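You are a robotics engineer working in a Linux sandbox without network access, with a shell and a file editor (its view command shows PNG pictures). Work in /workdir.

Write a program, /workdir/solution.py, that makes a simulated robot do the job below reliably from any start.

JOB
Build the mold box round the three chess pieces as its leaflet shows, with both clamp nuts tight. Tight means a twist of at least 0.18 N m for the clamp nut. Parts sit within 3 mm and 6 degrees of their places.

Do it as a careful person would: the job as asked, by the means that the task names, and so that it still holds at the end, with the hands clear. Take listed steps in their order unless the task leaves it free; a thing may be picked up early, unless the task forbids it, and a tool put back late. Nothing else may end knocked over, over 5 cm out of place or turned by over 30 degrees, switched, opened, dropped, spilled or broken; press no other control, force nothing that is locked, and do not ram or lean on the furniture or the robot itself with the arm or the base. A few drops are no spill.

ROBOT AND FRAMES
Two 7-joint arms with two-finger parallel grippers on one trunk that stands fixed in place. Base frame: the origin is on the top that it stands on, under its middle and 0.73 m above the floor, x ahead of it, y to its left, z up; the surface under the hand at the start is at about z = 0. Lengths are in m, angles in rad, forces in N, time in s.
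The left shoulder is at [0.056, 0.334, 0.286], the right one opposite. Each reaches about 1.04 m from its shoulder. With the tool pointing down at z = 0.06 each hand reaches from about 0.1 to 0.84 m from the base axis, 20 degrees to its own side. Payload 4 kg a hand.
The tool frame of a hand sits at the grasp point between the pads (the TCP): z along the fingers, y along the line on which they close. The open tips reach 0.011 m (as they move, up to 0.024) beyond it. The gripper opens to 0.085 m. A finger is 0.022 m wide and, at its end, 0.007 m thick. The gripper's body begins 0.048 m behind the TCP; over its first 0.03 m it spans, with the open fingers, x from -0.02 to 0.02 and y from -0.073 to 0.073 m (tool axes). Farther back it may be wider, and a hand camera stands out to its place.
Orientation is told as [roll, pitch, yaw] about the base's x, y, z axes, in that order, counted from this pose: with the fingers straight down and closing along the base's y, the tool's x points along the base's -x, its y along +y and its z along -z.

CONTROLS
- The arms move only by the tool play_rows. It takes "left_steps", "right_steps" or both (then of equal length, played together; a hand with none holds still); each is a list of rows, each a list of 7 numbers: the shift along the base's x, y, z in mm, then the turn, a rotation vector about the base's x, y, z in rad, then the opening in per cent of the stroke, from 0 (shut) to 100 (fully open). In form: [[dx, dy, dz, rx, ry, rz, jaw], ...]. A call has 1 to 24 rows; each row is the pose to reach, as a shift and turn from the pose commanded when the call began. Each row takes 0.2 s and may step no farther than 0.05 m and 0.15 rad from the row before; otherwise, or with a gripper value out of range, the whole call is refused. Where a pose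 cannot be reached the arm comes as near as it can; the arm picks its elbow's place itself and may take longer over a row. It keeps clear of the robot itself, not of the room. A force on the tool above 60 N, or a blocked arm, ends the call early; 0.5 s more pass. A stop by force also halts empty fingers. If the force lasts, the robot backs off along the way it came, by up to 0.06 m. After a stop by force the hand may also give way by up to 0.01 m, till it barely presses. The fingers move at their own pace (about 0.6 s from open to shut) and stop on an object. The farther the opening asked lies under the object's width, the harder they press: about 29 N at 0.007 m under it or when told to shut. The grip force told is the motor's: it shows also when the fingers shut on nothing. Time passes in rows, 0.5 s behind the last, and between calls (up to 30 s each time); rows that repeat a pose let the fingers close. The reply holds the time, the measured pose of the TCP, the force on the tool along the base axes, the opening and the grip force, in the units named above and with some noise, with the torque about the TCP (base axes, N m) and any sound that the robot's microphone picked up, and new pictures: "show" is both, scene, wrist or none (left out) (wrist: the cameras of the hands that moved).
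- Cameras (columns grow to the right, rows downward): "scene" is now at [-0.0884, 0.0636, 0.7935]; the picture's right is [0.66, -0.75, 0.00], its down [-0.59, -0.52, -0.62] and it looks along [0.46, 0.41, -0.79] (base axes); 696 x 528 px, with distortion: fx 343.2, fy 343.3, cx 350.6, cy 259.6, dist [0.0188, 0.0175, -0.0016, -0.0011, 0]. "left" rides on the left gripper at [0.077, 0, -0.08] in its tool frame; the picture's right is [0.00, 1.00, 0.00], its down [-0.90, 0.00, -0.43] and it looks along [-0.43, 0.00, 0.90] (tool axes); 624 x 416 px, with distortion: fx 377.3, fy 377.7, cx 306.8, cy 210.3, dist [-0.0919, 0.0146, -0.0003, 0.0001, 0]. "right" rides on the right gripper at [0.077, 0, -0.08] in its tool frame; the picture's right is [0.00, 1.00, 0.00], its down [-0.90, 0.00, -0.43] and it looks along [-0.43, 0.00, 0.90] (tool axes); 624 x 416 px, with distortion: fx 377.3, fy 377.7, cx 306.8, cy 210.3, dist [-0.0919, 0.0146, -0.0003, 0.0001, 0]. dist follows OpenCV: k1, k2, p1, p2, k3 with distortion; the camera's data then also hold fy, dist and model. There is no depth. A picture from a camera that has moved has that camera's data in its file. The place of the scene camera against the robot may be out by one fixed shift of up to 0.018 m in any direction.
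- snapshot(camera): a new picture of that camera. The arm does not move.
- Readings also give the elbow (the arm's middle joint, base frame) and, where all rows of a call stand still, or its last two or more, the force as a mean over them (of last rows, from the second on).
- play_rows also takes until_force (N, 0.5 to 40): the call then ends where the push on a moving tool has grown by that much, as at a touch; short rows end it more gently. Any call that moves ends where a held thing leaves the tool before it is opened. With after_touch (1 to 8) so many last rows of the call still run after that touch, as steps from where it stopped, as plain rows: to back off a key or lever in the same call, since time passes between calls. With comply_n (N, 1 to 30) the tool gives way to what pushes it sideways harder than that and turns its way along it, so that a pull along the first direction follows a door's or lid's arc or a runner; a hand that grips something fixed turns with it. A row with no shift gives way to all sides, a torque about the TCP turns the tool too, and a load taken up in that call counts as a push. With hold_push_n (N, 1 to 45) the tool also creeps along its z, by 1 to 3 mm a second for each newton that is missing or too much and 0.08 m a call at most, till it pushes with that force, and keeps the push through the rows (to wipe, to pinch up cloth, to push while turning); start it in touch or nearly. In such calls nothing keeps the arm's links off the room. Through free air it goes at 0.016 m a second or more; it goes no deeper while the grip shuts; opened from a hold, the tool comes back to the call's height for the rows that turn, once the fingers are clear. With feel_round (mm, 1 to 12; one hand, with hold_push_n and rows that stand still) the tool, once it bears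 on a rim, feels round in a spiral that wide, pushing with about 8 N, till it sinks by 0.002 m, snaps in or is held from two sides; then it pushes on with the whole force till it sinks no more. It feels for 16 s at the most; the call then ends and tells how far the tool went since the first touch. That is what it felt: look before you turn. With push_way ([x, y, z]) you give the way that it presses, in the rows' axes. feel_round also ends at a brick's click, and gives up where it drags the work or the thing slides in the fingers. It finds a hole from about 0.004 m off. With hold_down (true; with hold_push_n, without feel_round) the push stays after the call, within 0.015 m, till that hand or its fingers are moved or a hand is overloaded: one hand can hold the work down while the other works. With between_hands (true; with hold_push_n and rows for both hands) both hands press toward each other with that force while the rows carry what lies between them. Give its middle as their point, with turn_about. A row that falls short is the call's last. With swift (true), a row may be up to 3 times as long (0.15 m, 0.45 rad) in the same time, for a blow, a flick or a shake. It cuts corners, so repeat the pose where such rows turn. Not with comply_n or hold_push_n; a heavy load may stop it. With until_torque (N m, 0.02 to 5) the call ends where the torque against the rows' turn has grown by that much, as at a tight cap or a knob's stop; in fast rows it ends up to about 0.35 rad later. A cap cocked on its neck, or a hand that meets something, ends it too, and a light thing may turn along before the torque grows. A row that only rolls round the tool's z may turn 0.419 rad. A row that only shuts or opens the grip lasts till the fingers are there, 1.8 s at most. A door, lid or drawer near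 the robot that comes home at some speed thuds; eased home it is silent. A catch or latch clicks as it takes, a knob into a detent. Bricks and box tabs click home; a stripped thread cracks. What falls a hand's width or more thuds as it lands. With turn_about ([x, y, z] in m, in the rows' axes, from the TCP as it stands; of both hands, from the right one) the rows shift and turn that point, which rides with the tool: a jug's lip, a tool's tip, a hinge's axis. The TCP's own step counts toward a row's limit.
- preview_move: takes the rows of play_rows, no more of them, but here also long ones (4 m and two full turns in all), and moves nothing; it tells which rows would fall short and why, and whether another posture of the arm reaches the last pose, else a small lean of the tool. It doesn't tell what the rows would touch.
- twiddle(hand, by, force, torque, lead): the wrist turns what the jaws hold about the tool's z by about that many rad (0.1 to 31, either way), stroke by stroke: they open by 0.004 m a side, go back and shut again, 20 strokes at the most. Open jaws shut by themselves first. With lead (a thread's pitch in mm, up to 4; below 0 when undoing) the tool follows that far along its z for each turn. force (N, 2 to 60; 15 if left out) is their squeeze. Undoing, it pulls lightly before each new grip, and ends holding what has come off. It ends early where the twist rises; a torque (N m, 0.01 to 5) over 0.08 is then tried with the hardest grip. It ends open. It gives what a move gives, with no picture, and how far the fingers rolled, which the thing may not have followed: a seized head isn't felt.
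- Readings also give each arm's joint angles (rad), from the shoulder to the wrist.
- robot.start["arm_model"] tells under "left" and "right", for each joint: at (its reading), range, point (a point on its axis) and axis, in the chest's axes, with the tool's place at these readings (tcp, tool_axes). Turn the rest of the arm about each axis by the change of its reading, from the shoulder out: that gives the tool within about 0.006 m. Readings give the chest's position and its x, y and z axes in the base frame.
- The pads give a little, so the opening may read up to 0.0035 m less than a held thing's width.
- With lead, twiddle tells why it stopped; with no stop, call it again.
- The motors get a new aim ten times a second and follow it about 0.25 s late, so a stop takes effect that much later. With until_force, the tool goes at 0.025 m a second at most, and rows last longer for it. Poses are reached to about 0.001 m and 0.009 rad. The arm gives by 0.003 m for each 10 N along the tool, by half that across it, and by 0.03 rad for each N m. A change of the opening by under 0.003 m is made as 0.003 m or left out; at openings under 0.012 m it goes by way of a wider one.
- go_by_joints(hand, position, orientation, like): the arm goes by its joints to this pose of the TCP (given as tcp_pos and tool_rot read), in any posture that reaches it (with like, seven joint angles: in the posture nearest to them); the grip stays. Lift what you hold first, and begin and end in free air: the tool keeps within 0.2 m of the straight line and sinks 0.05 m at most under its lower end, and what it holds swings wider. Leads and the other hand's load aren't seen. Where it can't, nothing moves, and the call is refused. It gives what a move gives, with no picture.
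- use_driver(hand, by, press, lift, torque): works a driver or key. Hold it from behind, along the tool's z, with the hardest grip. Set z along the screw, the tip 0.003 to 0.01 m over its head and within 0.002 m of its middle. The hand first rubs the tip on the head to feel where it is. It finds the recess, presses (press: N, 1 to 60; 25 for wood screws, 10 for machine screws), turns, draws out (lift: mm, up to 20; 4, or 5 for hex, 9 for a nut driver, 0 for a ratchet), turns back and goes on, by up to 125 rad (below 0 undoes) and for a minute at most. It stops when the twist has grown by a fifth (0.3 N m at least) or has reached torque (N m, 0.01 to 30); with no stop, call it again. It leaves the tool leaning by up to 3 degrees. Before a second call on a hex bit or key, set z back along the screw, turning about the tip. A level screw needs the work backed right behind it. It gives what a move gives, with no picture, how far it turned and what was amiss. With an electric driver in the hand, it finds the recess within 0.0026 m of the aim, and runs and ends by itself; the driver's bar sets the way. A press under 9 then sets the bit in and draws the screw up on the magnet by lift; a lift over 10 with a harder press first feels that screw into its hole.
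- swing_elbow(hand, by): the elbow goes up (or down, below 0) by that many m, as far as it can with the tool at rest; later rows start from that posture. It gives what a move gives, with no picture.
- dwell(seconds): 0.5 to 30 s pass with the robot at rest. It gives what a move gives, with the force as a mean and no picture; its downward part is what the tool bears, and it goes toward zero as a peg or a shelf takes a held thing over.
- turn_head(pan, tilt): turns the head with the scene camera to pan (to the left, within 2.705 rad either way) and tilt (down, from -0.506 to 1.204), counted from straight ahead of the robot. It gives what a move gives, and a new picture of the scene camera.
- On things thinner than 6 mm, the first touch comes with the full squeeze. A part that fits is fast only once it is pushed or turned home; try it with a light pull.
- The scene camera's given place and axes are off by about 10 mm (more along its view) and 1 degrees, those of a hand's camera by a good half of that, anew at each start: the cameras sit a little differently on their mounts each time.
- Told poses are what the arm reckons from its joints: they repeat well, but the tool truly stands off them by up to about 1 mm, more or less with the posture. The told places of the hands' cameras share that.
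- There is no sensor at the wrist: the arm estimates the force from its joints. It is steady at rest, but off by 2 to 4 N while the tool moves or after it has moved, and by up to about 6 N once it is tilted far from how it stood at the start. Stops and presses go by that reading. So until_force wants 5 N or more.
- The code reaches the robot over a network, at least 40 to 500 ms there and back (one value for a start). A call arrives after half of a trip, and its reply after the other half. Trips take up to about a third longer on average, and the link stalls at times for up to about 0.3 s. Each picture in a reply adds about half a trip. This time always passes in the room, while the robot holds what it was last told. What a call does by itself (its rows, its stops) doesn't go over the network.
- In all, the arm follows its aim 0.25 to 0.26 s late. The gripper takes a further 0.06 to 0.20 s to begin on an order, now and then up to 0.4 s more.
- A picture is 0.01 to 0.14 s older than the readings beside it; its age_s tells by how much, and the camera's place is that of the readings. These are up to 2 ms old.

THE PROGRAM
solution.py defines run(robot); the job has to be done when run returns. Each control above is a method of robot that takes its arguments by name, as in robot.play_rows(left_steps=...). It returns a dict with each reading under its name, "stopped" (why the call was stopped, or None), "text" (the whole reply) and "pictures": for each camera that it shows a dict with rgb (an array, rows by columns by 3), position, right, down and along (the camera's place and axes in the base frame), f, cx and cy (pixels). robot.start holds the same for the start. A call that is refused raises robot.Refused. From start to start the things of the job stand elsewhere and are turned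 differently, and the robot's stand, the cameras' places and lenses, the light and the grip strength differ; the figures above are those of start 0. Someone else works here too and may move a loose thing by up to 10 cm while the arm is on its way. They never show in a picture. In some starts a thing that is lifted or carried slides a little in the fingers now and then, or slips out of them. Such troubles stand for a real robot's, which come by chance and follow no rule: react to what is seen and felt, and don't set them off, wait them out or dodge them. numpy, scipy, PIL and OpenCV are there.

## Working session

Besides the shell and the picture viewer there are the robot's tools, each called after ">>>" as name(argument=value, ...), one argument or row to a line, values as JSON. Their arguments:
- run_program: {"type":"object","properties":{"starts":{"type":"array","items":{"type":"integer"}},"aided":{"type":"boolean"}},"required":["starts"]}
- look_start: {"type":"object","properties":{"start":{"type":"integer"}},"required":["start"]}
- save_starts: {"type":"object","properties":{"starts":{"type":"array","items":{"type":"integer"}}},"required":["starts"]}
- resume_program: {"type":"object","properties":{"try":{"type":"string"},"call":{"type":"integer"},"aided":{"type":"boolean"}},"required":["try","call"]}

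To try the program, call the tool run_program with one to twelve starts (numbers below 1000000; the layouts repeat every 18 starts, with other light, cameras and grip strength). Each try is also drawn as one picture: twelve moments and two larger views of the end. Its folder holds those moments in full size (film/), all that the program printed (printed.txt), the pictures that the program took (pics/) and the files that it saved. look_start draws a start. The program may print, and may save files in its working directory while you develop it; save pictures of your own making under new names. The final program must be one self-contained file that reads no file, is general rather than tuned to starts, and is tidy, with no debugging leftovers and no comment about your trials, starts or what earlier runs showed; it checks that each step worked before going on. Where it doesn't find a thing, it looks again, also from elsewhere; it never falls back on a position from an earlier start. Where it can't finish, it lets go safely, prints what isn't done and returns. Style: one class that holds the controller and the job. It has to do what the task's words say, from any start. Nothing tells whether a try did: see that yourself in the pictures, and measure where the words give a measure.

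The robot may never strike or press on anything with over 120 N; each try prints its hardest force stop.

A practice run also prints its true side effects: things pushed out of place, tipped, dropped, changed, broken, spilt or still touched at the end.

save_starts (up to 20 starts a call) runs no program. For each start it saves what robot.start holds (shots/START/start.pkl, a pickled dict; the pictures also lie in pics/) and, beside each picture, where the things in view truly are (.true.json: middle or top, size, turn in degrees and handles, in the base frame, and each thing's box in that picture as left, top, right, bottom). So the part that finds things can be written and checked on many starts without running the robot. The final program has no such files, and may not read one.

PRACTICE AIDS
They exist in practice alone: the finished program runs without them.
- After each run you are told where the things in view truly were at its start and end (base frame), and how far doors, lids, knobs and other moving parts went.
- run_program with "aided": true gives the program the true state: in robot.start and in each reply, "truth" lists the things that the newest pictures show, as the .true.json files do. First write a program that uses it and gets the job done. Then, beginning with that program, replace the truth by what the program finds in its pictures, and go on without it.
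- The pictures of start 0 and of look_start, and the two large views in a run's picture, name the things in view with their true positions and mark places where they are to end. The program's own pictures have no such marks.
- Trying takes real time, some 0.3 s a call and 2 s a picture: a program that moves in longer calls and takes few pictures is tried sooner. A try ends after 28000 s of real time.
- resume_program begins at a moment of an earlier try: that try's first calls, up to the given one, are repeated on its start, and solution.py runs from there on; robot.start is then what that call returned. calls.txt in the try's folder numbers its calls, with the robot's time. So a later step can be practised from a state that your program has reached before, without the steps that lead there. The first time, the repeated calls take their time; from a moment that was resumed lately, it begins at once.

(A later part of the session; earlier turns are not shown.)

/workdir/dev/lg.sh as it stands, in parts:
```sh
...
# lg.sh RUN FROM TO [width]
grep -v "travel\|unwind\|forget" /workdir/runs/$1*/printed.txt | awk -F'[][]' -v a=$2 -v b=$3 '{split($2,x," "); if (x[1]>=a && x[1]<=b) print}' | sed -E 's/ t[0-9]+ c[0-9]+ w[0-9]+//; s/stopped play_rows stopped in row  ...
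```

>>> run_program(
  starts=[108,109,110,111,112,113,114,115,116,117,118,119],
  aided=false,
)

```text
start 108: the program ran to its end; ended at 1422 s after 476 calls; force stops 0; side effects: none; picture: runs/031_start108/film.png
truly, at the start (base frame, m): mold base middle [0.365, 0.438, 0.049], turned -92.0 degrees; resin rook middle [0.317, 0.217, 0.025], turned -173.0 degrees; resin bishop middle [0.204, 0.129, 0.028], turned -50.0 degrees; resin pawn middle [0.454, 0.291, 0.022], turned -94.0 degrees; corner post middle [0.211, 0.559, 0.035], turned 72.0 degrees; corner post middle [0.118, 0.194, 0.035], turned -22.0 degrees; corner post middle [0.568, 0.151, 0.035], turned -161.0 degrees; corner post middle [0.343, 0.267, 0.035], turned 174.0 degrees; long wall middle [0.375, 0.725, 0.035], turned 0.0 degrees; long wall middle [0.375, 0.645, 0.035], turned 0.0 degrees; short wall middle [0.375, 0.685, 0.035], turned 0.0 degrees; short wall middle [0.375, 0.605, 0.035], turned 0.0 degrees; top frame middle [0.224, 0.354, 0.016], turned -85.0 degrees; clamp nut middle [0.348, 0.78, 0.007], turned 126.0 degrees; clamp nut middle [0.137, 0.569, 0.007], turned 85.0 degrees; small thumb nut middle [0.321, -0.202, 0.084], turned -90.0 degrees
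truly, at the end (base frame, m): mold base middle [0.364, 0.439, 0.049], turned -93.0 degrees; resin rook middle [0.365, 0.478, 0.036], turned -160.0 degrees; resin bishop middle [0.363, 0.437, 0.039], turned 97.0 degrees; resin pawn middle [0.361, 0.4, 0.033], turned -81.0 degrees; corner post middle [0.403, 0.505, 0.043], turned 177.0 degrees; corner post middle [0.324, 0.373, 0.043], turned -4.0 degrees; corner post middle [0.331, 0.509, 0.043], turned -93.0 degrees; corner post middle [0.396, 0.369, 0.043], turned 87.0 degrees; long wall middle [0.4, 0.437, 0.047], turned -93.0 degrees; long wall middle [0.328, 0.442, 0.047], turned -93.0 degrees; short wall middle [0.368, 0.507, 0.047], turned -3.0 degrees; short wall middle [0.36, 0.371, 0.047], turned -3.0 degrees; top frame middle [0.364, 0.439, 0.082], turned -93.0 degrees; clamp nut middle [0.369, 0.541, 0.093], turned 55.0 degrees; clamp nut middle [0.359, 0.337, 0.093], turned -94.0 degrees; white insert carton middle [0.005, -0.715, 0.01], turned 4.0 degrees
                                                                                                                                                                                                                                                                                                                                                                                                                                                                                                                                                                                                                                                                                                                                                                                                                                                                                                                                                                                                                                                                                                                                                                                                                                                                                                                                                                                                                 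                                                                                                                                                                                                                                                                                                                                                                                                                                                                                                                                                                                                                                                                                                                                                                                                                                                                                                                                                                                                                                                                                                                                                                               end

start 109: the program ran to its end; ended at 2844 s after 1055 calls; force stops 0; side effects: none; picture: runs/031_start109/film.png
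truly, at the start (base frame, m): mold base middle [0.37, 0.43, 0.049], turned -90.0 degrees; resin rook middle [0.275, 0.191, 0.025], turned -145.0 degrees; resin bishop middle [0.268, 0.287, 0.028], turned 178.0 degrees; resin pawn middle [0.582, 0.168, 0.022], turned 27.0 degrees; corner post middle [0.101, 0.225, 0.035], turned 89.0 degrees; corner post middle [0.22, 0.238, 0.035], turned -94.0 degrees; corner post middle [0.411, 0.182, 0.035], turned 76.0 degrees; corner post middle [0.454, 0.501, 0.035], turned -99.0 degrees; long wall middle [0.375, 0.725, 0.035], turned 0.0 degrees; long wall middle [0.375, 0.645, 0.035], turned 0.0 degrees; short wall middle [0.375, 0.685, 0.035], turned 0.0 degrees; short wall middle [0.375, 0.605, 0.035], turned 0.0 degrees; top frame middle [0.232, 0.446, 0.016], turned -90.0 degrees; clamp nut middle [0.144, 0.358, 0.007], turned -180.0 degrees; small thumb nut middle [0.321, -0.202, 0.084], turned -90.0 degrees; cracked grey wheel middle [0.26, -0.08, 0.005], turned -90.0 degrees
truly, at the end (base frame, m): mold base middle [0.37, 0.43, 0.049], turned -90.0 degrees; resin rook middle [0.371, 0.469, 0.036], turned -40.0 degrees; resin bishop middle [0.37, 0.429, 0.039], turned -92.0 degrees; resin pawn middle [0.37, 0.391, 0.033], turned 13.0 degrees; corner post middle [0.181, 0.201, 0.035], turned 61.0 degrees; corner post middle [0.335, 0.362, 0.043], turned 0.0 degrees; corner post middle [0.406, 0.362, 0.043], turned 90.0 degrees; corner post middle [0.406, 0.498, 0.043], turned -180.0 degrees; long wall middle [0.375, 0.645, 0.035], turned 0.0 degrees; short wall middle [0.375, 0.605, 0.035], turned 0.0 degrees; top frame middle [0.232, 0.446, 0.016], turned -90.0 degrees; clamp nut middle [0.144, 0.358, 0.007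], turned -180.0 degrees; white insert carton middle [0.005, -0.715, 0.01], turned 4.0 degrees; brown flat box left front ear middle [0.171, -0.688, 0.002], turned to -0.0 degrees (shut 90.0, open 0.0)
truly, parts that move: brown flat box left front ear turns from 90 (shut) to 0 (open) degrees: -0 at the start, -0 to -0 on the way, -0 at the end
                                                                                                                                                                                                                                                                                                                                                                                                                                                                                                                                                                                                                                                                                                                                                                                                                                                                                                                                                                                                                                                                                                                                                                                                                                                                                                                                                                                                                                                                                                                                                                                                                                                                                                                                                                                                                                                                                                                                                                                                                                                                                                                                  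                                                                                                                                                                                                                                                                                                                                                                                                                                                              end

start 110: the program ran to its end; ended at 1391 s after 404 calls; force stops 0; side effects: none; picture: runs/031_start110/film.png
truly, at the start (base frame, m): mold base middle [0.386, 0.055, 0.049], turned -85.0 degrees; resin rook middle [0.113, -0.13, 0.025], turned -29.0 degrees; resin bishop middle [0.081, 0.051, 0.028], turned -127.0 degrees; resin pawn middle [0.208, -0.18, 0.022], turned 164.0 degrees; corner post middle [0.414, -0.15, 0.035], turned -19.0 degrees; corner post middle [0.273, -0.048, 0.035], turned 110.0 degrees; corner post middle [0.139, 0.163, 0.035], turned 119.0 degrees; corner post middle [0.592, -0.175, 0.035], turned -37.0 degrees; long wall middle [0.375, 0.425, 0.035], turned 0.0 degrees; long wall middle [0.375, 0.345, 0.035], turned 0.0 degrees; short wall middle [0.375, 0.385, 0.035], turned 0.0 degrees; short wall middle [0.375, 0.305, 0.035], turned 0.0 degrees; top frame middle [0.23, 0.13, 0.016], turned -90.0 degrees; clamp nut middle [0.212, 0.29, 0.007], turned -160.0 degrees; clamp nut middle [0.361, 0.221, 0.007], turned -129.0 degrees; leaflet middle [0.577, 0.104, 0.133], turned -86.0 degrees
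truly, at the end (base frame, m): mold base middle [0.387, 0.057, 0.049], turned -85.0 degrees; resin rook middle [0.384, 0.095, 0.036], turned 7.0 degrees; resin bishop middle [0.387, 0.054, 0.039], turned 135.0 degrees; resin pawn middle [0.39, 0.017, 0.033], turned 169.0 degrees; corner post middle [0.429, -0.008, 0.043], turned 95.0 degrees; corner post middle [0.357, -0.014, 0.043], turned 5.0 degrees; corner post middle [0.417, 0.128, 0.043], turned -174.0 degrees; corner post middle [0.344, 0.121, 0.043], turned -85.0 degrees; long wall middle [0.423, 0.061, 0.047], turned -85.0 degrees; long wall middle [0.351, 0.054, 0.047], turned -85.0 degrees; short wall middle [0.392, -0.011, 0.047], turned 5.0 degrees; short wall middle [0.381, 0.124, 0.047], turned 6.0 degrees; top frame middle [0.387, 0.056, 0.082], turned -85.0 degrees; clamp nut middle [0.396, -0.045, 0.093], turned 84.0 degrees; clamp nut middle [0.378, 0.158, 0.093], turned -155.0 degrees; small thumb nut middle [0.278, -0.53, 0.084], turned -90.0 degrees
                                                                                                                                                                                                                                                                                                                                                                                                                                                                                                                                                                                                                                                                                                                                                                                                                                                                                                                                                                                                                                                                                                                                                                                                                                                                                                                                                                                                              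                                                                                                                                                                                                                                                                                                                                                                                                                                                                                                                                                                                                                                                                                                                                                                                                                                                                                                                                                                                                                                                                                                                                                                                  end

start 111: the program ran to its end; ended at 1303 s after 399 calls; force stops 0; side effects: none; picture: runs/031_start111/film.png
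truly, at the start (base frame, m): mold base middle [0.32, 0.48, 0.049], turned -90.0 degrees; resin rook middle [0.391, 0.312, 0.025], turned -74.0 degrees; resin bishop middle [0.304, 0.273, 0.028], turned 173.0 degrees; resin pawn middle [0.413, 0.442, 0.022], turned 102.0 degrees; corner post middle [0.149, 0.317, 0.035], turned 170.0 degrees; corner post middle [0.216, 0.278, 0.035], turned -18.0 degrees; corner post middle [0.379, 0.2, 0.035], turned 121.0 degrees; corner post middle [0.209, 0.21, 0.035], turned -155.0 degrees; long wall middle [0.325, 0.775, 0.035], turned 0.0 degrees; long wall middle [0.325, 0.695, 0.035], turned 0.0 degrees; short wall middle [0.325, 0.735, 0.035], turned 0.0 degrees; short wall middle [0.325, 0.655, 0.035], turned 0.0 degrees; top frame middle [0.18, 0.48, 0.016], turned -90.0 degrees; clamp nut middle [0.075, 0.684, 0.007], turned -97.0 degrees; clamp nut middle [0.126, 0.689, 0.007], turned -17.0 degrees; small thumb nut middle [0.271, -0.152, 0.084], turned -90.0 degrees
truly, at the end (base frame, m): mold base middle [0.317, 0.48, 0.049], turned -91.0 degrees; resin rook middle [0.318, 0.519, 0.036], turned -45.0 degrees; resin bishop middle [0.317, 0.478, 0.039], turned -81.0 degrees; resin pawn middle [0.317, 0.442, 0.033], turned 42.0 degrees; corner post middle [0.283, 0.549, 0.043], turned -91.0 degrees; corner post middle [0.352, 0.411, 0.043], turned 89.0 degrees; corner post middle [0.355, 0.548, 0.043], turned 179.0 degrees; corner post middle [0.28, 0.412, 0.043], turned -2.0 degrees; long wall middle [0.282, 0.481, 0.047], turned -91.0 degrees; long wall middle [0.354, 0.48, 0.047], turned -91.0 degrees; short wall middle [0.318, 0.548, 0.047], turned -1.0 degrees; short wall middle [0.316, 0.412, 0.047],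 turned -1.0 degrees; top frame middle [0.317, 0.479, 0.082], turned -91.0 degrees; clamp nut middle [0.316, 0.378, 0.093], turned 117.0 degrees; clamp nut middle [0.319, 0.582, 0.093], turned -109.0 degrees; brown flat box left front ear middle [0.121, -0.638, 0.002], turned to -0.0 degrees (shut 90.0, open 0.0)
truly, parts that move: brown flat box left front ear turns from 90 (shut) to 0 (open) degrees: -0 at the start, -0 to -0 on the way, -0 at the end; brown flat box front wall turns from 90 (shut) to 0 (open) degrees: -0 at the start, -0 to -0 on the way, -0 at the end
                                                                                                                                                                                                                                                                                                                                                                                                                                                                                                                                                                                                                                                                                                                                                                                                                                                                                                                                                                                                                                                                                                                                                                                                                                                                                                                                                                                                                                                                                                                                                                                                                                                                                                                                                                                                                                                                                        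                                                                                                                                                                                                                                                                                                                                                                                                                                                                                                                                                                                                                                                                                                        end

start 112: the program ran to its end; ended at 1214 s after 391 calls; force stops 0; side effects: none; picture: runs/031_start112/film.png
truly, at the start (base frame, m): mold base middle [0.322, 0.574, 0.049], turned -78.0 degrees; resin rook middle [0.274, 0.333, 0.025], turned -89.0 degrees; resin bishop middle [0.42, 0.373, 0.028], turned -156.0 degrees; resin pawn middle [0.413, 0.275, 0.022], turned -173.0 degrees; corner post middle [0.129, 0.435, 0.035], turned 177.0 degrees; corner post middle [0.188, 0.348, 0.035], turned 1.0 degrees; corner post middle [0.349, 0.331, 0.035], turned 101.0 degrees; corner post middle [0.357, 0.399, 0.035], turned 46.0 degrees; long wall middle [0.325, 0.875, 0.035], turned 0.0 degrees; long wall middle [0.325, 0.795, 0.035], turned 0.0 degrees; short wall middle [0.325, 0.835, 0.035], turned 0.0 degrees; short wall middle [0.325, 0.755, 0.035], turned 0.0 degrees; top frame middle [0.18, 0.58, 0.016], turned -90.0 degrees; clamp nut middle [0.138, 0.822, 0.007], turned -147.0 degrees; clamp nut middle [0.091, 0.598, 0.007], turned 137.0 degrees; small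 thumb nut middle [0.271, -0.052, 0.084], turned -90.0 degrees
truly, at the end (base frame, m): mold base middle [0.318, 0.573, 0.049], turned -80.0 degrees; resin rook middle [0.312, 0.612, 0.036], turned -108.0 degrees; resin bishop middle [0.319, 0.572, 0.039], turned 154.0 degrees; resin pawn middle [0.325, 0.535, 0.033], turned -88.0 degrees; corner post middle [0.294, 0.5, 0.043], turned 10.0 degrees; corner post middle [0.272, 0.635, 0.043], turned -80.0 degrees; corner post middle [0.343, 0.646, 0.043], turned -170.0 degrees; corner post middle [0.365, 0.512, 0.043], turned 100.0 degrees; long wall middle [0.283, 0.568, 0.047], turned -80.0 degrees; long wall middle [0.355, 0.579, 0.047], turned -81.0 degrees; short wall middle [0.33, 0.507, 0.047], turned 9.0 degrees; short wall middle [0.307, 0.641, 0.047], turned 10.0 degrees; top frame middle [0.318, 0.573, 0.082], turned -81.0 degrees; clamp nut middle [0.301, 0.674, 0.093], turned 135.0 degrees; clamp nut middle [0.335, 0.472, 0.093], turned 67.0 degrees; brown flat box inner wall middle [0.063, -0.65, 0.002], turned to -0.0 degrees (shut 90.0, open 0.0)
truly, parts that move: brown flat box inner wall turns from 90 (shut) to 0 (open) degrees: -0 at the start, -0 to -0 on the way, -0 at the end
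                                                                                                                                                                                                                                                                                                                                                                                                                                                                                                                                                                                                                                                                                                                                                                                                                                                                                                                                                                                                                                                                                                                                                                                                                                                                                                                                                                                                                                                                                                                                                                                                                                                                                                                                                                                                                                                                                                                                                                                                                                                                                                                                                                                                                                                                                                                                                                                                                                                                                                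                                                                                                end

start 113: the program ran to its end; ended at 1195 s after 404 calls; force stops 0; side effects: none; picture: runs/031_start113/film.png
truly, at the start (base frame, m): mold base middle [0.373, 0.052, 0.049], turned -105.0 degrees; resin rook middle [0.437, -0.29, 0.025], turned 94.0 degrees; resin bishop middle [0.359, -0.188, 0.028], turned -122.0 degrees; resin pawn middle [0.232, -0.243, 0.022], turned -52.0 degrees; corner post middle [0.279, -0.209, 0.035], turned -24.0 degrees; corner post middle [0.259, -0.105, 0.035], turned 97.0 degrees; corner post middle [0.49, -0.201, 0.035], turned -134.0 degrees; corner post middle [0.251, -0.147, 0.035], turned 60.0 degrees; long wall middle [0.375, 0.325, 0.035], turned 0.0 degrees; long wall middle [0.375, 0.245, 0.035], turned 0.0 degrees; short wall middle [0.375, 0.285, 0.035], turned 0.0 degrees; short wall middle [0.375, 0.205, 0.035], turned 0.0 degrees; top frame middle [0.184, 0.054, 0.016], turned -97.0 degrees; clamp nut middle [0.213, 0.243, 0.007], turned 29.0 degrees; clamp nut middle [0.185, 0.327, 0.007], turned 1.0 degrees; leaflet middle [0.582, 0.063, 0.133], turned -94.0 degrees
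truly, at the end (base frame, m): mold base middle [0.371, 0.051, 0.049], turned -105.0 degrees; resin rook middle [0.38, 0.09, 0.036], turned 94.0 degrees; resin bishop middle [0.37, 0.05, 0.039], turned -91.0 degrees; resin pawn middle [0.362, 0.014, 0.033], turned -38.0 degrees; corner post middle [0.319, -0.005, 0.043], turned -16.0 degrees; corner post middle [0.389, -0.024, 0.043], turned 75.0 degrees; corner post middle [0.353, 0.126, 0.043], turned -105.0 degrees; corner post middle [0.423, 0.108, 0.043], turned 165.0 degrees; long wall middle [0.336, 0.06, 0.047], turned -105.0 degrees; long wall middle [0.406, 0.041, 0.047], turned -105.0 degrees; short wall middle [0.388, 0.117, 0.047], turned -15.0 degrees; short wall middle [0.353, -0.015, 0.047], turned -15.0 degrees; top frame middle [0.37, 0.052, 0.082], turned -105.0 degrees; clamp nut middle [0.345, -0.047, 0.093], turned -20.0 degrees; clamp nut middle [0.396, 0.15, 0.093], turned -74.0 degrees; small thumb nut middle [0.279, -0.63, 0.084], turned -90.0 degrees
                                                                                                                                                                                                                                                                                                                                                                                                                                                                                                                                                                                                                                                                                                                                                                                                                                                                                                                                                                                                                                                                                                                                                                                                                                                                                                                                                                                                         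                                                                                                                                                                                                                                                                                                                                                                                                                                                                                                                                                                                                                                                                                                                                                                                                                                                                                                                                                                                                                                                                                                                                                                                       end

start 114: the program ran to its end; ended at 1327 s after 405 calls; force stops 0; side effects: none; picture: runs/031_start114/film.png
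truly, at the start (base frame, m): mold base middle [0.357, 0.089, 0.049], turned -89.0 degrees; resin rook middle [0.429, -0.234, 0.025], turned 100.0 degrees; resin bishop middle [0.356, -0.09, 0.028], turned 82.0 degrees; resin pawn middle [0.214, -0.032, 0.022], turned -136.0 degrees; corner post middle [0.272, -0.063, 0.035], turned 61.0 degrees; corner post middle [0.242, -0.129, 0.035], turned -116.0 degrees; corner post middle [0.449, 0.264, 0.035], turned -106.0 degrees; corner post middle [0.33, -0.148, 0.035], turned 115.0 degrees; long wall middle [0.375, 0.425, 0.035], turned 0.0 degrees; long wall middle [0.375, 0.345, 0.035], turned 0.0 degrees; short wall middle [0.375, 0.385, 0.035], turned 0.0 degrees; short wall middle [0.375, 0.305, 0.035], turned 0.0 degrees; top frame middle [0.225, 0.13, 0.016], turned -93.0 degrees; clamp nut middle [0.124, 0.238, 0.007], turned -155.0 degrees; leaflet middle [0.592, 0.098, 0.133], turned -87.0 degrees
truly, at the end (base frame, m): mold base middle [0.355, 0.087, 0.049], turned -90.0 degrees; resin rook middle [0.355, 0.126, 0.036], turned 86.0 degrees; resin bishop middle [0.355, 0.085, 0.039], turned 82.0 degrees; resin pawn middle [0.355, 0.048, 0.033], turned -150.0 degrees; corner post middle [0.32, 0.018, 0.043], turned 0.0 degrees; corner post middle [0.391, 0.155, 0.043], turned -180.0 degrees; corner post middle [0.319, 0.155, 0.043], turned -90.0 degrees; corner post middle [0.392, 0.019, 0.043], turned 91.0 degrees; long wall middle [0.391, 0.086, 0.047], turned -90.0 degrees; long wall middle [0.319, 0.086, 0.047], turned -89.0 degrees; short wall middle [0.355, 0.018, 0.047], turned 1.0 degrees; short wall middle [0.354, 0.155, 0.047], turned 1.0 degrees; top frame middle [0.355, 0.086, 0.082],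 turned -90.0 degrees; clamp nut middle [0.356, -0.015, 0.093], turned -168.0 degrees; clamp nut middle [0.355, 0.189, 0.093], turned 172.0 degrees; small thumb nut middle [0.278, -0.53, 0.084], turned -90.0 degrees
                                                                                                                                                                                                                                                                                                                                                                                                                                                                                                                                                                                                                                                                                                                                                                                                                                                                                                                                                                                                                                                                                                                                                                                                                                                                                                                                                                                                                                                                                                                                                                                                                                                                                                                                                                                                                                                                                                                                                                                                                                                                                                                                                                                                                                                                        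                                                                                                                                                                                                                                                                                                                        end

start 115: the program ran to its end; ended at 1378 s after 407 calls; force stops 0; side effects: none; picture: runs/031_start115/film.png
truly, at the start (base frame, m): mold base middle [0.378, 0.015, 0.049], turned -100.0 degrees; resin rook middle [0.155, -0.151, 0.025], turned 108.0 degrees; resin bishop middle [0.418, -0.313, 0.028], turned 27.0 degrees; resin pawn middle [0.356, -0.145, 0.022], turned 154.0 degrees; corner post middle [0.305, -0.14, 0.035], turned -131.0 degrees; corner post middle [0.195, -0.235, 0.035], turned -8.0 degrees; corner post middle [0.218, -0.114, 0.035], turned 91.0 degrees; corner post middle [0.282, -0.24, 0.035], turned 35.0 degrees; long wall middle [0.375, 0.325, 0.035], turned 0.0 degrees; long wall middle [0.375, 0.245, 0.035], turned 0.0 degrees; short wall middle [0.375, 0.285, 0.035], turned 0.0 degrees; short wall middle [0.375, 0.205, 0.035], turned 0.0 degrees; top frame middle [0.23, 0.03, 0.016], turned -90.0 degrees; clamp nut middle [0.106, -0.015, 0.007], turned -118.0 degrees; clamp nut middle [0.235, 0.293, 0.007], turned 151.0 degrees; leaflet middle [0.593, 0.002, 0.133], turned -88.0 degrees
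truly, at the end (base frame, m): mold base middle [0.374, 0.015, 0.049], turned -101.0 degrees; resin rook middle [0.382, 0.054, 0.036], turned 157.0 degrees; resin bishop middle [0.374, 0.014, 0.039], turned 45.0 degrees; resin pawn middle [0.367, -0.023, 0.033], turned 112.0 degrees; corner post middle [0.326, -0.044, 0.043], turned -12.0 degrees; corner post middle [0.353, 0.089, 0.043], turned -101.0 degrees; corner post middle [0.424, 0.075, 0.043], turned 169.0 degrees; corner post middle [0.396, -0.058, 0.043], turned 78.0 degrees; long wall middle [0.34, 0.023, 0.047], turned -102.0 degrees; long wall middle [0.41, 0.008, 0.047], turned -102.0 degrees; short wall middle [0.387, 0.082, 0.047], turned -12.0 degrees; top frame middle [0.374, 0.015, 0.082], turned -102.0 degrees; clamp nut middle [0.354, -0.085, 0.093], turned 89.0 degrees; clamp nut middle [0.395, 0.115, 0.093], turned 95.0 degrees; small thumb nut middle [0.278, -0.63, 0.084], turned -90.0 degrees; black wheel middle [0.278, -0.63, 0.059], turned -90.0 degrees
                                                                                                                                                                                                                                                                                                                                                                                                                                                                                                                                                                                                                                                                                                                                                                                                                                                                                                                                                                                                                                                                                                                                                                                                                                                                                                                                                                                                     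                                                                                                                                                                                                                                                                                                                                                                                                                                                                                                                                                                                                                                                                                                                                                                                                                                                                                                                                                                                                                                                                                                                                                                                           end

start 116: the program ran to its end; ended at 1300 s after 423 calls; force stops 0; side effects: none; picture: runs/031_start116/film.png
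truly, at the start (base frame, m): mold base middle [0.388, 0.059, 0.049], turned -70.0 degrees; resin rook middle [0.256, -0.231, 0.025], turned -46.0 degrees; resin bishop middle [0.456, -0.114, 0.028], turned 176.0 degrees; resin pawn middle [0.322, -0.232, 0.022], turned -4.0 degrees; corner post middle [0.298, -0.166, 0.035], turned 30.0 degrees; corner post middle [0.205, -0.192, 0.035], turned 179.0 degrees; corner post middle [0.448, -0.182, 0.035], turned -169.0 degrees; corner post middle [0.394, -0.224, 0.035], turned -18.0 degrees; long wall middle [0.375, 0.325, 0.035], turned 0.0 degrees; long wall middle [0.375, 0.245, 0.035], turned 0.0 degrees; short wall middle [0.375, 0.285, 0.035], turned 0.0 degrees; short wall middle [0.375, 0.205, 0.035], turned 0.0 degrees; top frame middle [0.225, 0.011, 0.016], turned -92.0 degrees; clamp nut middle [0.255, 0.287, 0.007], turned 94.0 degrees; clamp nut middle [0.111, 0.079, 0.007], turned -131.0 degrees; leaflet middle [0.599, 0.051, 0.133], turned -88.0 degrees
truly, at the end (base frame, m): mold base middle [0.385, 0.058, 0.049], turned -73.0 degrees; resin rook middle [0.374, 0.095, 0.036], turned -12.0 degrees; resin bishop middle [0.386, 0.056, 0.039], turned 163.0 degrees; resin pawn middle [0.397, 0.022, 0.033], turned -25.0 degrees; corner post middle [0.439, 0.004, 0.043], turned -163.0 degrees; corner post middle [0.33, 0.112, 0.043], turned -73.0 degrees; corner post middle [0.399, 0.134, 0.043], turned -162.0 degrees; corner post middle [0.371, -0.018, 0.043], turned 17.0 degrees; long wall middle [0.35, 0.048, 0.047], turned -73.0 degrees; long wall middle [0.419, 0.068, 0.047], turned -73.0 degrees; short wall middle [0.405, -0.007, 0.047], turned 17.0 degrees; short wall middle [0.364, 0.122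, 0.047], turned 17.0 degrees; top frame middle [0.385, 0.058, 0.082], turned -73.0 degrees; clamp nut middle [0.415, -0.039, 0.093], turned -32.0 degrees; clamp nut middle [0.354, 0.156, 0.093], turned 144.0 degrees; small thumb nut middle [0.279, -0.63, 0.084], turned -90.0 degrees
                                                                                                                                                                                                                                                                                                                                                                                                                                                                                                                                                                                                                                                                                                                                                                                                                                                                                                                                                                                                                                                                                                                                                                                                                                                                                                                                                                                                                                                                                                                                                                                                                                                                                                                                                                                                                                                                                                                                                                                                                                                                                                                                                                                                   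                                                                                                                                                                                                                                                                                                                                                                                             end

start 117: the program ran to its end; ended at 1349 s after 418 calls; force stops 0; side effects: none; picture: runs/031_start117/film.png
truly, at the start (base frame, m): mold base middle [0.358, 0.035, 0.049], turned -84.0 degrees; resin rook middle [0.46, -0.304, 0.025], turned 4.0 degrees; resin bishop middle [0.393, -0.304, 0.028], turned -145.0 degrees; resin pawn middle [0.144, -0.258, 0.022], turned -151.0 degrees; corner post middle [0.456, 0.0, 0.035], turned -162.0 degrees; corner post middle [0.454, -0.114, 0.035], turned 26.0 degrees; corner post middle [0.099, -0.005, 0.035], turned -63.0 degrees; corner post middle [0.278, -0.186, 0.035], turned -22.0 degrees; long wall middle [0.375, 0.325, 0.035], turned 0.0 degrees; long wall middle [0.375, 0.245, 0.035], turned 0.0 degrees; short wall middle [0.375, 0.285, 0.035], turned 0.0 degrees; short wall middle [0.375, 0.205, 0.035], turned 0.0 degrees; top frame middle [0.23, 0.03, 0.016], turned -90.0 degrees; clamp nut middle [0.326, 0.378, 0.007], turned 133.0 degrees; clamp nut middle [0.236, 0.178, 0.007], turned 16.0 degrees; leaflet middle [0.596, 0.028, 0.133], turned -92.0 degrees
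truly, at the end (base frame, m): mold base middle [0.36, 0.036, 0.049], turned -84.0 degrees; resin rook middle [0.356, 0.074, 0.036], turned 97.0 degrees; resin bishop middle [0.36, 0.034, 0.039], turned -73.0 degrees; resin pawn middle [0.364, -0.003, 0.033], turned -115.0 degrees; corner post middle [0.403, -0.028, 0.043], turned 95.0 degrees; corner post middle [0.389, 0.107, 0.043], turned -174.0 degrees; corner post middle [0.317, 0.1, 0.043], turned -84.0 degrees; corner post middle [0.331, -0.036, 0.043], turned 6.0 degrees; long wall middle [0.324, 0.033, 0.047], turned -85.0 degrees; long wall middle [0.397, 0.039, 0.047], turned -84.0 degrees; short wall middle [0.353, 0.103, 0.047], turned 6.0 degrees; short wall middle [0.366, -0.032, 0.047], turned 6.0 degrees; top frame middle [0.36, 0.036, 0.082], turned -85.0 degrees; clamp nut middle [0.37, -0.066, 0.093], turned -19.0 degrees; clamp nut middle [0.35, 0.137, 0.093], turned -21.0 degrees; small thumb nut middle [0.278, -0.63, 0.084], turned -90.0 degrees
                                                                                                                                                                                                                                                                                                                                                                                                                                                                                                                                                                                                                                                                                                                                                                                                                                                                                                                                                                                                                                                                                                                                                                                                                                                                                                                                                                                                                 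                                                                                                                                                                                                                                                                                                                                                                                                                                                                                                                                                                                                                                                                                                                                                                                                                                                                                                                                                                                                                                                                                                                                                                               end

start 118: the program ran to its end; ended at 1477 s after 429 calls; force stops 0; side effects: none; picture: runs/031_start118/film.png
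truly, at the start (base frame, m): mold base middle [0.408, 0.05, 0.049], turned -92.0 degrees; resin rook middle [0.309, -0.201, 0.025], turned 29.0 degrees; resin bishop middle [0.387, -0.152, 0.028], turned -168.0 degrees; resin pawn middle [0.144, -0.204, 0.022], turned 149.0 degrees; corner post middle [0.24, -0.288, 0.035], turned 50.0 degrees; corner post middle [0.465, -0.171, 0.035], turned 170.0 degrees; corner post middle [0.113, -0.129, 0.035], turned 167.0 degrees; corner post middle [0.109, -0.05, 0.035], turned -135.0 degrees; long wall middle [0.375, 0.325, 0.035], turned 0.0 degrees; long wall middle [0.375, 0.245, 0.035], turned 0.0 degrees; short wall middle [0.375, 0.285, 0.035], turned 0.0 degrees; short wall middle [0.375, 0.205, 0.035], turned 0.0 degrees; top frame middle [0.259, 0.011, 0.016], turned -87.0 degrees; clamp nut middle [0.133, 0.196, 0.007], turned 38.0 degrees; clamp nut middle [0.129, 0.112, 0.007], turned -2.0 degrees; leaflet middle [0.591, -0.038, 0.133], turned -89.0 degrees
truly, at the end (base frame, m): mold base middle [0.41, 0.049, 0.049], turned -91.0 degrees; resin rook middle [0.41, 0.089, 0.036], turned 89.0 degrees; resin bishop middle [0.41, 0.048, 0.039], turned 146.0 degrees; resin pawn middle [0.41, 0.011, 0.033], turned 163.0 degrees; corner post middle [0.373, -0.018, 0.043], turned -1.0 degrees; corner post middle [0.447, 0.117, 0.043], turned 179.0 degrees; corner post middle [0.445, -0.019, 0.043], turned 89.0 degrees; corner post middle [0.375, 0.118, 0.043], turned -91.0 degrees; long wall middle [0.374, 0.05, 0.047], turned -91.0 degrees; long wall middle [0.447, 0.049, 0.047], turned -91.0 degrees; top frame middle [0.41, 0.049, 0.082], turned -91.0 degrees; clamp nut middle [0.411, 0.151, 0.093], turned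 -21.0 degrees; clamp nut middle [0.409, -0.053, 0.093], turned -126.0 degrees; small thumb nut middle [0.279, -0.63, 0.084], turned -90.0 degrees; black wheel middle [0.279, -0.63, 0.059], turned -90.0 degrees; small thumb nut middle [0.322, -0.602, 0.084], turned -90.0 degrees
                                                                                                                                                                                                                                                                                                                                                                                                                                                                                                                                                                                                                                                                                                                                                                                                                                                                                                                                                                                                                                                                                                                                                                                                                                                                                                                                                                                                                                                                                                                                                                                                                                                                                                                                                                                                                                                                                                                                                                                                                                                                                                                                                                                                        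                                                                                                                                                                                                                                                                                                                                                                                        end

start 119: the program ran to its end; ended at 1335 s after 385 calls; force stops 0; side effects: none; picture: runs/031_start119/film.png
truly, at the start (base frame, m): mold base middle [0.355, 0.031, 0.049], turned -91.0 degrees; resin rook middle [0.217, -0.143, 0.025], turned -64.0 degrees; resin bishop middle [0.322, -0.183, 0.028], turned 112.0 degrees; resin pawn middle [0.322, -0.285, 0.022], turned -135.0 degrees; corner post middle [0.437, -0.111, 0.035], turned -97.0 degrees; corner post middle [0.446, -0.181, 0.035], turned -89.0 degrees; corner post middle [0.063, -0.14, 0.035], turned -164.0 degrees; corner post middle [0.136, -0.149, 0.035], turned 46.0 degrees; long wall middle [0.375, 0.325, 0.035], turned 0.0 degrees; long wall middle [0.375, 0.245, 0.035], turned 0.0 degrees; short wall middle [0.375, 0.285, 0.035], turned 0.0 degrees; short wall middle [0.375, 0.205, 0.035], turned 0.0 degrees; top frame middle [0.23, 0.03, 0.016], turned -90.0 degrees; clamp nut middle [0.08, 0.076, 0.007], turned 145.0 degrees; clamp nut middle [0.46, -0.006, 0.007], turned -59.0 degrees; leaflet middle [0.596, -0.013, 0.133], turned -92.0 degrees
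truly, at the end (base frame, m): mold base middle [0.356, 0.029, 0.049], turned -91.0 degrees; resin rook middle [0.357, 0.069, 0.036], turned -20.0 degrees; resin bishop middle [0.356, 0.027, 0.039], turned 156.0 degrees; resin pawn middle [0.355, -0.009, 0.033], turned -92.0 degrees; corner post middle [0.394, 0.096, 0.043], turned 179.0 degrees; corner post middle [0.322, 0.098, 0.043], turned -91.0 degrees; corner post middle [0.319, -0.038, 0.043], turned -1.0 degrees; corner post middle [0.391, -0.04, 0.043], turned 89.0 degrees; long wall middle [0.321, 0.03, 0.047], turned -91.0 degrees; long wall middle [0.392, 0.028, 0.047], turned -91.0 degrees; short wall middle [0.357, 0.097, 0.047], turned -1.0 degrees; top frame middle [0.356, 0.03, 0.082], turned -91.0 degrees; clamp nut middle [0.358, 0.131, 0.093], turned 57.0 degrees; clamp nut middle [0.354, -0.072, 0.093], turned -92.0 degrees; small thumb nut middle [0.279, -0.63, 0.084], turned -90.0 degrees; black wheel middle [0.279, -0.63, 0.059], turned -90.0 degrees
                                                                                                                                                                                                                                                                                                                                                                                                                                                                                                                                                                                                                                                                                                                                                                                                                                                                                                                                                                                                                                                                                                                                                                                                                                                                                                                                                                                                           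                                                                                                                                                                                                                                                                                                                                                                                                                                                                                                                                                                                                                                                                                                                                                                                                                                                                                                                                                                                                                                                                                                                                                                                     end
```

```bash
cd /workdir && for r in runs/031*; do echo "== $r"; grep -E "TROUBLE|Not done|built and|SOUND|TIGHTEN|is not in its|DROPPED|GIVE UP" $r/printed.txt | cut -c1-160 | head -20; done
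```

```text
== runs/031_start108
[256 t568 c73 w643] TROUBLE RuntimeError('the long wall slipped out of the fingers')
[303 t669 c87 w770] TROUBLE RuntimeError('the frame slipped out of the fingers')
[353 t785 c99 w902] TROUBLE RuntimeError('the nut slipped out of the fingers')
[441 t1317 c117 w1856] TIGHTEN -0.102 True
[465 t1376 c119 w1949] TIGHTEN 0.102 True
[472 t1408 c120 w2000] TIGHTEN -0.102 True
The mold box is built and clamped.
== runs/031_start109
[147 t412 c52 w403] TROUBLE RuntimeError('the left hand found no way')
[179 t492 c72 w490] TROUBLE RuntimeError('the left hand found no way')
[207 t554 c85 w563] TROUBLE RuntimeError('the left hand found no way')
Not done: a post is not in place; a short wall is not in place; a short wall is not in place; a long wall is not in place; a long wall is not in place; a frame 
== runs/031_start110
[370 t1264 c92 w1781] TIGHTEN -0.102 True
[393 t1341 c95 w1925] TIGHTEN 0.102 True
[400 t1376 c98 w1981] TIGHTEN -0.102 True
The mold box is built and clamped.
== runs/031_start111
[362 t1194 c116 w1731] TIGHTEN -0.102 True
[386 t1254 c118 w1835] TIGHTEN 0.102 True
[394 t1289 c120 w1894] TIGHTEN -0.102 True
The mold box is built and clamped.
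== runs/031_start112
[356 t1104 c92 w1586] TIGHTEN -0.102 True
[379 t1165 c94 w1701] TIGHTEN 0.102 True
[386 t1200 c95 w1765] TIGHTEN -0.102 True
The mold box is built and clamped.
== runs/031_start113
[354 t1065 c74 w1562] TIGHTEN -0.102 True
[393 t1147 c77 w1719] TIGHTEN 0.102 True
[400 t1181 c80 w1784] TIGHTEN -0.102 True
The mold box is built and clamped.
== runs/031_start114
[371 t1214 c90 w1822] TIGHTEN -0.102 True
[394 t1277 c94 w1930] TIGHTEN 0.102 True
[401 t1311 c96 w1988] TIGHTEN -0.102 True
The mold box is built and clamped.
== runs/031_start115
[146 t371 c35 w371]    SOUND None [0.0, 0.0, 1.0]] | head pan, tilt: [0.058, 1.0] | heard: thud | stopped in row 4 (left hand): the held thing left the tool; th
[146 t372 c35 w371] TROUBLE RuntimeError('the post slipped out of the fingers')
[388 t1279 c94 w1722] TIGHTEN -0.102 True
[396 t1327 c97 w1823] TIGHTEN 0.102 True
[403 t1362 c100 w1879] TIGHTEN -0.102 True
The mold box is built and clamped.
== runs/031_start116
[121 t286 c29 w313]    SOUND None .0, 0.0, 1.0]] | head pan, tilt: [0.103, 1.002] | heard: thud | stopped in row 3 (left hand): the held thing left the tool; th
[121 t287 c29 w313] TROUBLE RuntimeError('the post slipped out of the fingers')
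[389 t1195 c88 w1717] TIGHTEN -0.102 True
[412 t1252 c91 w1822] TIGHTEN 0.102 True
[419 t1285 c93 w1882] TIGHTEN -0.102 True
The mold box is built and clamped.
== runs/031_start117
[ 87 t250 c18 w293] TROUBLE RuntimeError('the rook did not go into its place')
[399 t1248 c95 w1796] TIGHTEN -0.102 True
[406 t1301 c97 w1903] TIGHTEN 0.102 True
[413 t1336 c100 w1958] TIGHTEN -0.102 True
The mold box is built and clamped.
== runs/031_start118
[395 t1351 c90 w1880] TIGHTEN -0.102 True
[418 t1425 c93 w2001] TIGHTEN 0.102 True
[425 t1460 c96 w2054] TIGHTEN -0.102 True
The mold box is built and clamped.
== runs/031_start119
[367 t1232 c86 w1799] TIGHTEN -0.102 True
[374 t1285 c89 w1894] TIGHTEN 0.102 True
[381 t1320 c91 w1944] TIGHTEN -0.102 True
The mold box is built and clamped.
```

```bash
cd /workdir && awk -F'[][]' '{split($2,x," "); if (x[1]>=130 && x[1]<=290) print}' runs/031_start109/printed.txt | sed -E 's/ c[0-9]+ w[0-9]+//; s/ +/ /g' | cut -c1-170 | head -120
```

```text
[130 t388] travel left [0.269 0.288 0.162] [-0. -0.17 2.88] J [ 2.42 -0.21 2.15 2.3 0.22 0.91 -0.16]
[131 t388] measure bishop True [267.1 287.7 -0.3] [0. 0. 0.] 
[131 t388] approached bishop [0.267 0.288] 2.00 left lean 10/10 w18 -> base [0.37 0.427 0.011] tilt 0
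[134 t400] shows bishop True [-0.5 -0.6 0.4] 
[136 t405] forget bishop [0.267 0.287 0. ]
[137 t408] picked bishop width 0.0176 grip [ 6.7 -0.4 50.1] [180. 10.1 0.3]
[139 t412] SWING refused left (np.float64(0.4450682399913394), 0.4)
[140 t412] SWING refused left (np.float64(-0.18439583453666714), 0.28)
[141 t412] SWING refused left (np.float64(0.4450682399913394), 0.4)
[141 t412] unwind left [ 2.51 -0.31 2.06 1.29 0.27 1.7 -0.42]
[142 t412] SWING refused left (np.float64(0.4450682399913394), 0.4)
[143 t412] SWING refused left (np.float64(-0.18311625792345934), 0.28)
[144 t412] SWING refused left (np.float64(0.4450682399913394), 0.4)
[144 t412] unwind left [ 2.51 -0.31 2.06 1.29 0.27 1.7 -0.42]
[145 t412] SWING refused left (np.float64(0.4450682399913394), 0.4)
[146 t412] SWING refused left (np.float64(-0.18311625792345934), 0.28)
[147 t412] SWING refused left (np.float64(0.4450682399913394), 0.4)
[147 t412] unwind left [ 2.51 -0.31 2.06 1.29 0.27 1.7 -0.42]
[147 t412] TROUBLE RuntimeError('the left hand found no way')
[149 t421] travel left [0.269 0.286 0.163] [-0.01 -0.18 -3.13] J [ 2.63 -0.16 2.47 2.3 0.1 0.9 -0.25]
[152 t429] delivered bishop table [266.6 287.1 0.1] [0.2 0.2 0.4]
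[156 t442] travel left [0.396 0.387 0.201] [-0. 0.3 -1.03] J [ 2.3 -1.04 1.41 1.92 1. 1.83 3.06]
[157 t442] track base True [370. 429.6 0. ] [ 0. 0. -90.] 
[157 t442] inspected
[157 t442] plan bishop [0.267 0.287] 2.02 left lean 20/20 w18 -> base [0.37 0.428 0.011] tilt 0
[159 t456] travel left [0.27 0.29 0.162] [0.01 0.35 0.79] J [ 2.28 -0.27 2.34 2.27 -0.04 0.94 2.43]
[160 t456] measure bishop True [268.3 286.6 0.1] [ 0. -0. -0.] 
[162 t468] travel left [0.271 0.286 0.162] [-0. -0.17 2.88] J [ 2.44 -0.21 2.17 2.3 0.22 0.91 -0.16]
[163 t468] measure bishop True [267.5 286.7 0. ] [0. 0. 0.] 
[163 t468] approached bishop [0.267 0.287] 1.97 left lean 10/10 w18 -> base [0.37 0.428 0.011] tilt 0
[166 t480] shows bishop True [-0.5 -0.5 0.1] 
[168 t485] forget bishop [0.267 0.286 0. ]
[169 t488] picked bishop width 0.0176 grip [ 6.5 -0.4 50.3] [-179.8 9.8 0.3]
[171 t492] SWING refused left (np.float64(0.44384494722770723), 0.4)
[172 t492] SWING refused left (np.float64(-0.1829715958683407), 0.28)
[173 t492] SWING refused left (np.float64(0.44384494722770723), 0.4)
[173 t492] unwind left [ 2.51 -0.32 2.04 1.28 0.29 1.71 -0.43]
[174 t492] SWING refused left (np.float64(0.44384494722770723), 0.4)
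[175 t492] SWING refused left (np.float64(-0.1845716864456614), 0.28)
[176 t492] SWING refused left (np.float64(0.44384494722770723), 0.4)
[176 t492] unwind left [ 2.51 -0.32 2.04 1.28 0.29 1.71 -0.43]
[177 t492] SWING refused left (np.float64(0.44384494722770723), 0.4)
[178 t492] SWING refused left (np.float64(-0.1845716864456614), 0.28)
[179 t492] SWING refused left (np.float64(0.44384494722770723), 0.4)
[179 t492] unwind left [ 2.51 -0.32 2.04 1.28 0.29 1.71 -0.43]
[179 t492] TROUBLE RuntimeError('the left hand found no way')
[181 t501] travel left [0.269 0.286 0.163] [ 0. -0.18 -3.13] J [ 2.65 -0.15 2.51 2.3 0.08 0.88 -0.2 ]
[184 t509] delivered bishop table [267. 286.2 0.1] [0.2 0.2 0.3]
[187 t519] travel left [0.396 0.387 0.201] [-0. 0.3 -1.03] J [ 2.68 -0.37 2.53 1.91 0.49 1.18 -2.5 ]
[188 t519] track base True [370.4 429.8 0. ] [ 0. 0. -90.] 
[188 t519] inspected
[188 t519] plan bishop [0.267 0.286] 1.97 left lean 10/10 w18 -> base [0.37 0.428 0.011] tilt 0
[190 t531] travel left [0.269 0.286 0.162] [-0. -0.18 -3.14] J [ 2.3 -0.25 2.04 2.3 0.22 0.91 -0.42]
[191 t531] measure bishop True [267.3 285.9 0. ] [0. 0. 0.] 
[191 t531] approached bishop [0.267 0.286] 1.96 left lean 10/10 w18 -> base [0.37 0.428 0.011] tilt 0
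[194 t542] shows bishop True [-0.3 -0.2 0.1] 
[196 t547] forget bishop [0.267 0.286 0. ]
[197 t550] picked bishop width 0.0176 grip [ 6.4 -0.2 50. ] [-179.9 10. 0.2]
[199 t554] SWING refused left (np.float64(0.44585304054862746), 0.4)
[200 t554] SWING refused left (np.float64(-0.18596422903876184), 0.28)
[201 t554] SWING refused left (np.float64(0.44585304054862746), 0.4)
[201 t554] unwind left [ 2.5 -0.32 2.01 1.29 0.3 1.7 -0.44]
[202 t554] SWING refused left (np.float64(0.44585304054862746), 0.4)
[203 t554] SWING refused left (np.float64(-0.1867770491192304), 0.28)
[204 t554] SWING refused left (np.float64(0.44585304054862746), 0.4)
[204 t554] unwind left [ 2.5 -0.32 2.01 1.29 0.3 1.7 -0.44]
[205 t554] SWING refused left (np.float64(0.44585304054862746), 0.4)
[206 t554] SWING refused left (np.float64(-0.1867770491192304), 0.28)
[207 t554] SWING refused left (np.float64(0.44585304054862746), 0.4)
[207 t554] unwind left [ 2.5 -0.32 2.01 1.29 0.3 1.7 -0.44]
[207 t554] TROUBLE RuntimeError('the left hand found no way')
[209 t563] travel left [0.27 0.285 0.162] [-0. -0.18 -3.13] J [ 2.46 -0.19 2.26 2.3 0.14 0.9 -0.3 ]
[212 t571] delivered bishop table [267. 285.7 0.1] [0.2 0.2 0.5]
[216 t585] travel left [0.396 0.387 0.201] [-0. 0.3 -1.03] J [ 0.52 0.36 0.61 1.9 0.08 1.09 -2.07]
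[217 t585] track base True [370.1 429.7 0. ] [ 0. 0. -90.] 
[217 t585] inspected
[217 t585] plan bishop [0.267 0.286] 1.93 left lean 10/10 w18 -> base [0.37 0.428 0.011] tilt 0
[218 t596] travel left [0.269 0.286 0.162] [-0. -0.18 -3.13] J [ 0.39 0.14 0.26 2.28 -0.08 0.9 -0.09]
[219 t596] measure bishop True [267.7 285.9 0. ] [0. 0. 0.] 
[219 t596] approached bishop [0.268 0.286] 1.85 left lean 10/10 w18 -> base [0.37 0.428 0.011] tilt 0
[222 t607] shows bishop True [-0.6 -0.1 0.1] 
[224 t611] forget bishop [0.267 0.286 0. ]
[225 t614] picked bishop width 0.0176 grip [ 6.1 -0.1 49.8] [-179.9 10.1 -0.2]
[227 t620] travel left [0.37 0.43 0.162] [ 0. -0.18 -1.57] J [-0.18 0.3 0.36 2.07 -0.32 0.9 -0.83]
[228 t620] track base True [370.1 430. 0. ] [ 0. 0. -90.] 
[228 t620] grip [ 6.2 0.2 50.4] [-179.7 9.9 -0.2] 0.9 153 0.45 w 0.0176 
[230 t625] track base True [370.4 429.7 0. ] [ 0. 0. -90.] 
[230 t625] grip [ 6.4 0.3 49.2] [-179.7 10.3 -0.1] 0.64 115 0.84 w 0.0176 
[232 t628] inserted bishop base [0.9, -0.5, 5.8]
[233 t630] delivered bishop base [370.4 427.7 11. ] [ 0. 0. -90.]
[235 t633] track base True [370.2 429.8 0. ] [ 0. 0. -90.] 
[235 t633] plan pawn [0.582 0.168] 1.08 left lean 0/0 w18 -> base [0.37 0.391 0.011] tilt 0
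[237 t642] travel left [0.582 0.168 0.156] [-0. -0. 2.09] J [ 0.14 0.71 -0.28 1.35 0.21 1.11 0.59]
[238 t642] measure pawn True [582.1 168.2 -0.1] [ 0. -0. 0.] 
[238 t642] approached pawn [0.582 0.168] 1.00 left lean 0/0 w18 -> base [0.37 0.391 0.011] tilt 0
[241 t650] shows pawn True [-0.3 -0. 0.1] 
[243 t654] forget pawn [0.582 0.168 0. ]
[244 t657] picked pawn width 0.0176 grip [-0.3 -0.2 44.3] [-180. 0.3 -59.9]
[245 t661] travel left [0.37 0.39 0.156] [ 0. -0. 1.83] J [-0.48 0.27 -0.35 2.13 0.13 0.77 1.36]
[246 t661] track base True [370.2 429.8 0. ] [ 0. 0. -90.] 
[246 t661] grip [ 0.1 0.3 44.4] [-179.9 0.6 -59.9] 0.86 66 0.36 w 0.0176 
[248 t666] track base True [369.9 430.1 0. ] [ 0. 0. -89.9] 
[248 t666] grip [-0.2 0.1 44.4] [180. 0.1 -59.9] 0.91 78 0.38 w 0.0176 
[250 t670] inserted pawn base [-2.6, -0.5, 7.3]
[251 t672] delivered pawn base [369.9 391.1 11. ] [ 0. 0. -89.9]
[253 t674] track base True [370.2 430.3 0. ] [ 0. 0. -90.] 
[253 t674] sits rook [-0.039 0. ] None
[253 t674] plan post [0.411 0.182] 0.81 left lean 0/0 w20 -> base [0.406 0.362 0.008] tilt 0
[254 t680] travel left [0.411 0.182 0.181] [-0. 0. 2.88] J [ 0.25 0.34 -0.2 1.9 0.09 0.91 -0.22]
[255 t680] measure post True [410.6 181.9 0.1] [-0. -0. 76.] 
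[255 t680] approached post [0.411 0.182] 0.74 left lean 0/0 w20 -> base [0.406 0.362 0.008] tilt 0
[258 t686] shows post True [ 0.3 -0.2 -0.1] 
[260 t690] forget post [0.411 0.182 0. ]
[261 t694] picked post width 0.0198 grip [-0.5 0.3 69.2] [179.9 0.2 -90.2]
[262 t696] travel left [0.407 0.363 0.181] [ 0. -0. 3.14] J [-0.13 0.26 -0.04 2. 0.01 0.88 0.09]
[263 t696] track base True [369.9 429.8 0. ] [ 0. 0. -90.] 
[263 t696] grip [-0.1 0.6 69.1] [179.8 0.3 -90.2] 0.88 138 0.33 w 0.0198 
[265 t701] track base True [369.5 429.4 0. ] [ 0. 0. -89.9] 
[265 t701] grip [-0.5 0.7 68.7] [179.8 0.1 -90.2] 0.96 135 0.26 w 0.0198 
[267 t705] inserted post base [0.3, 0.9, 2.8]
```

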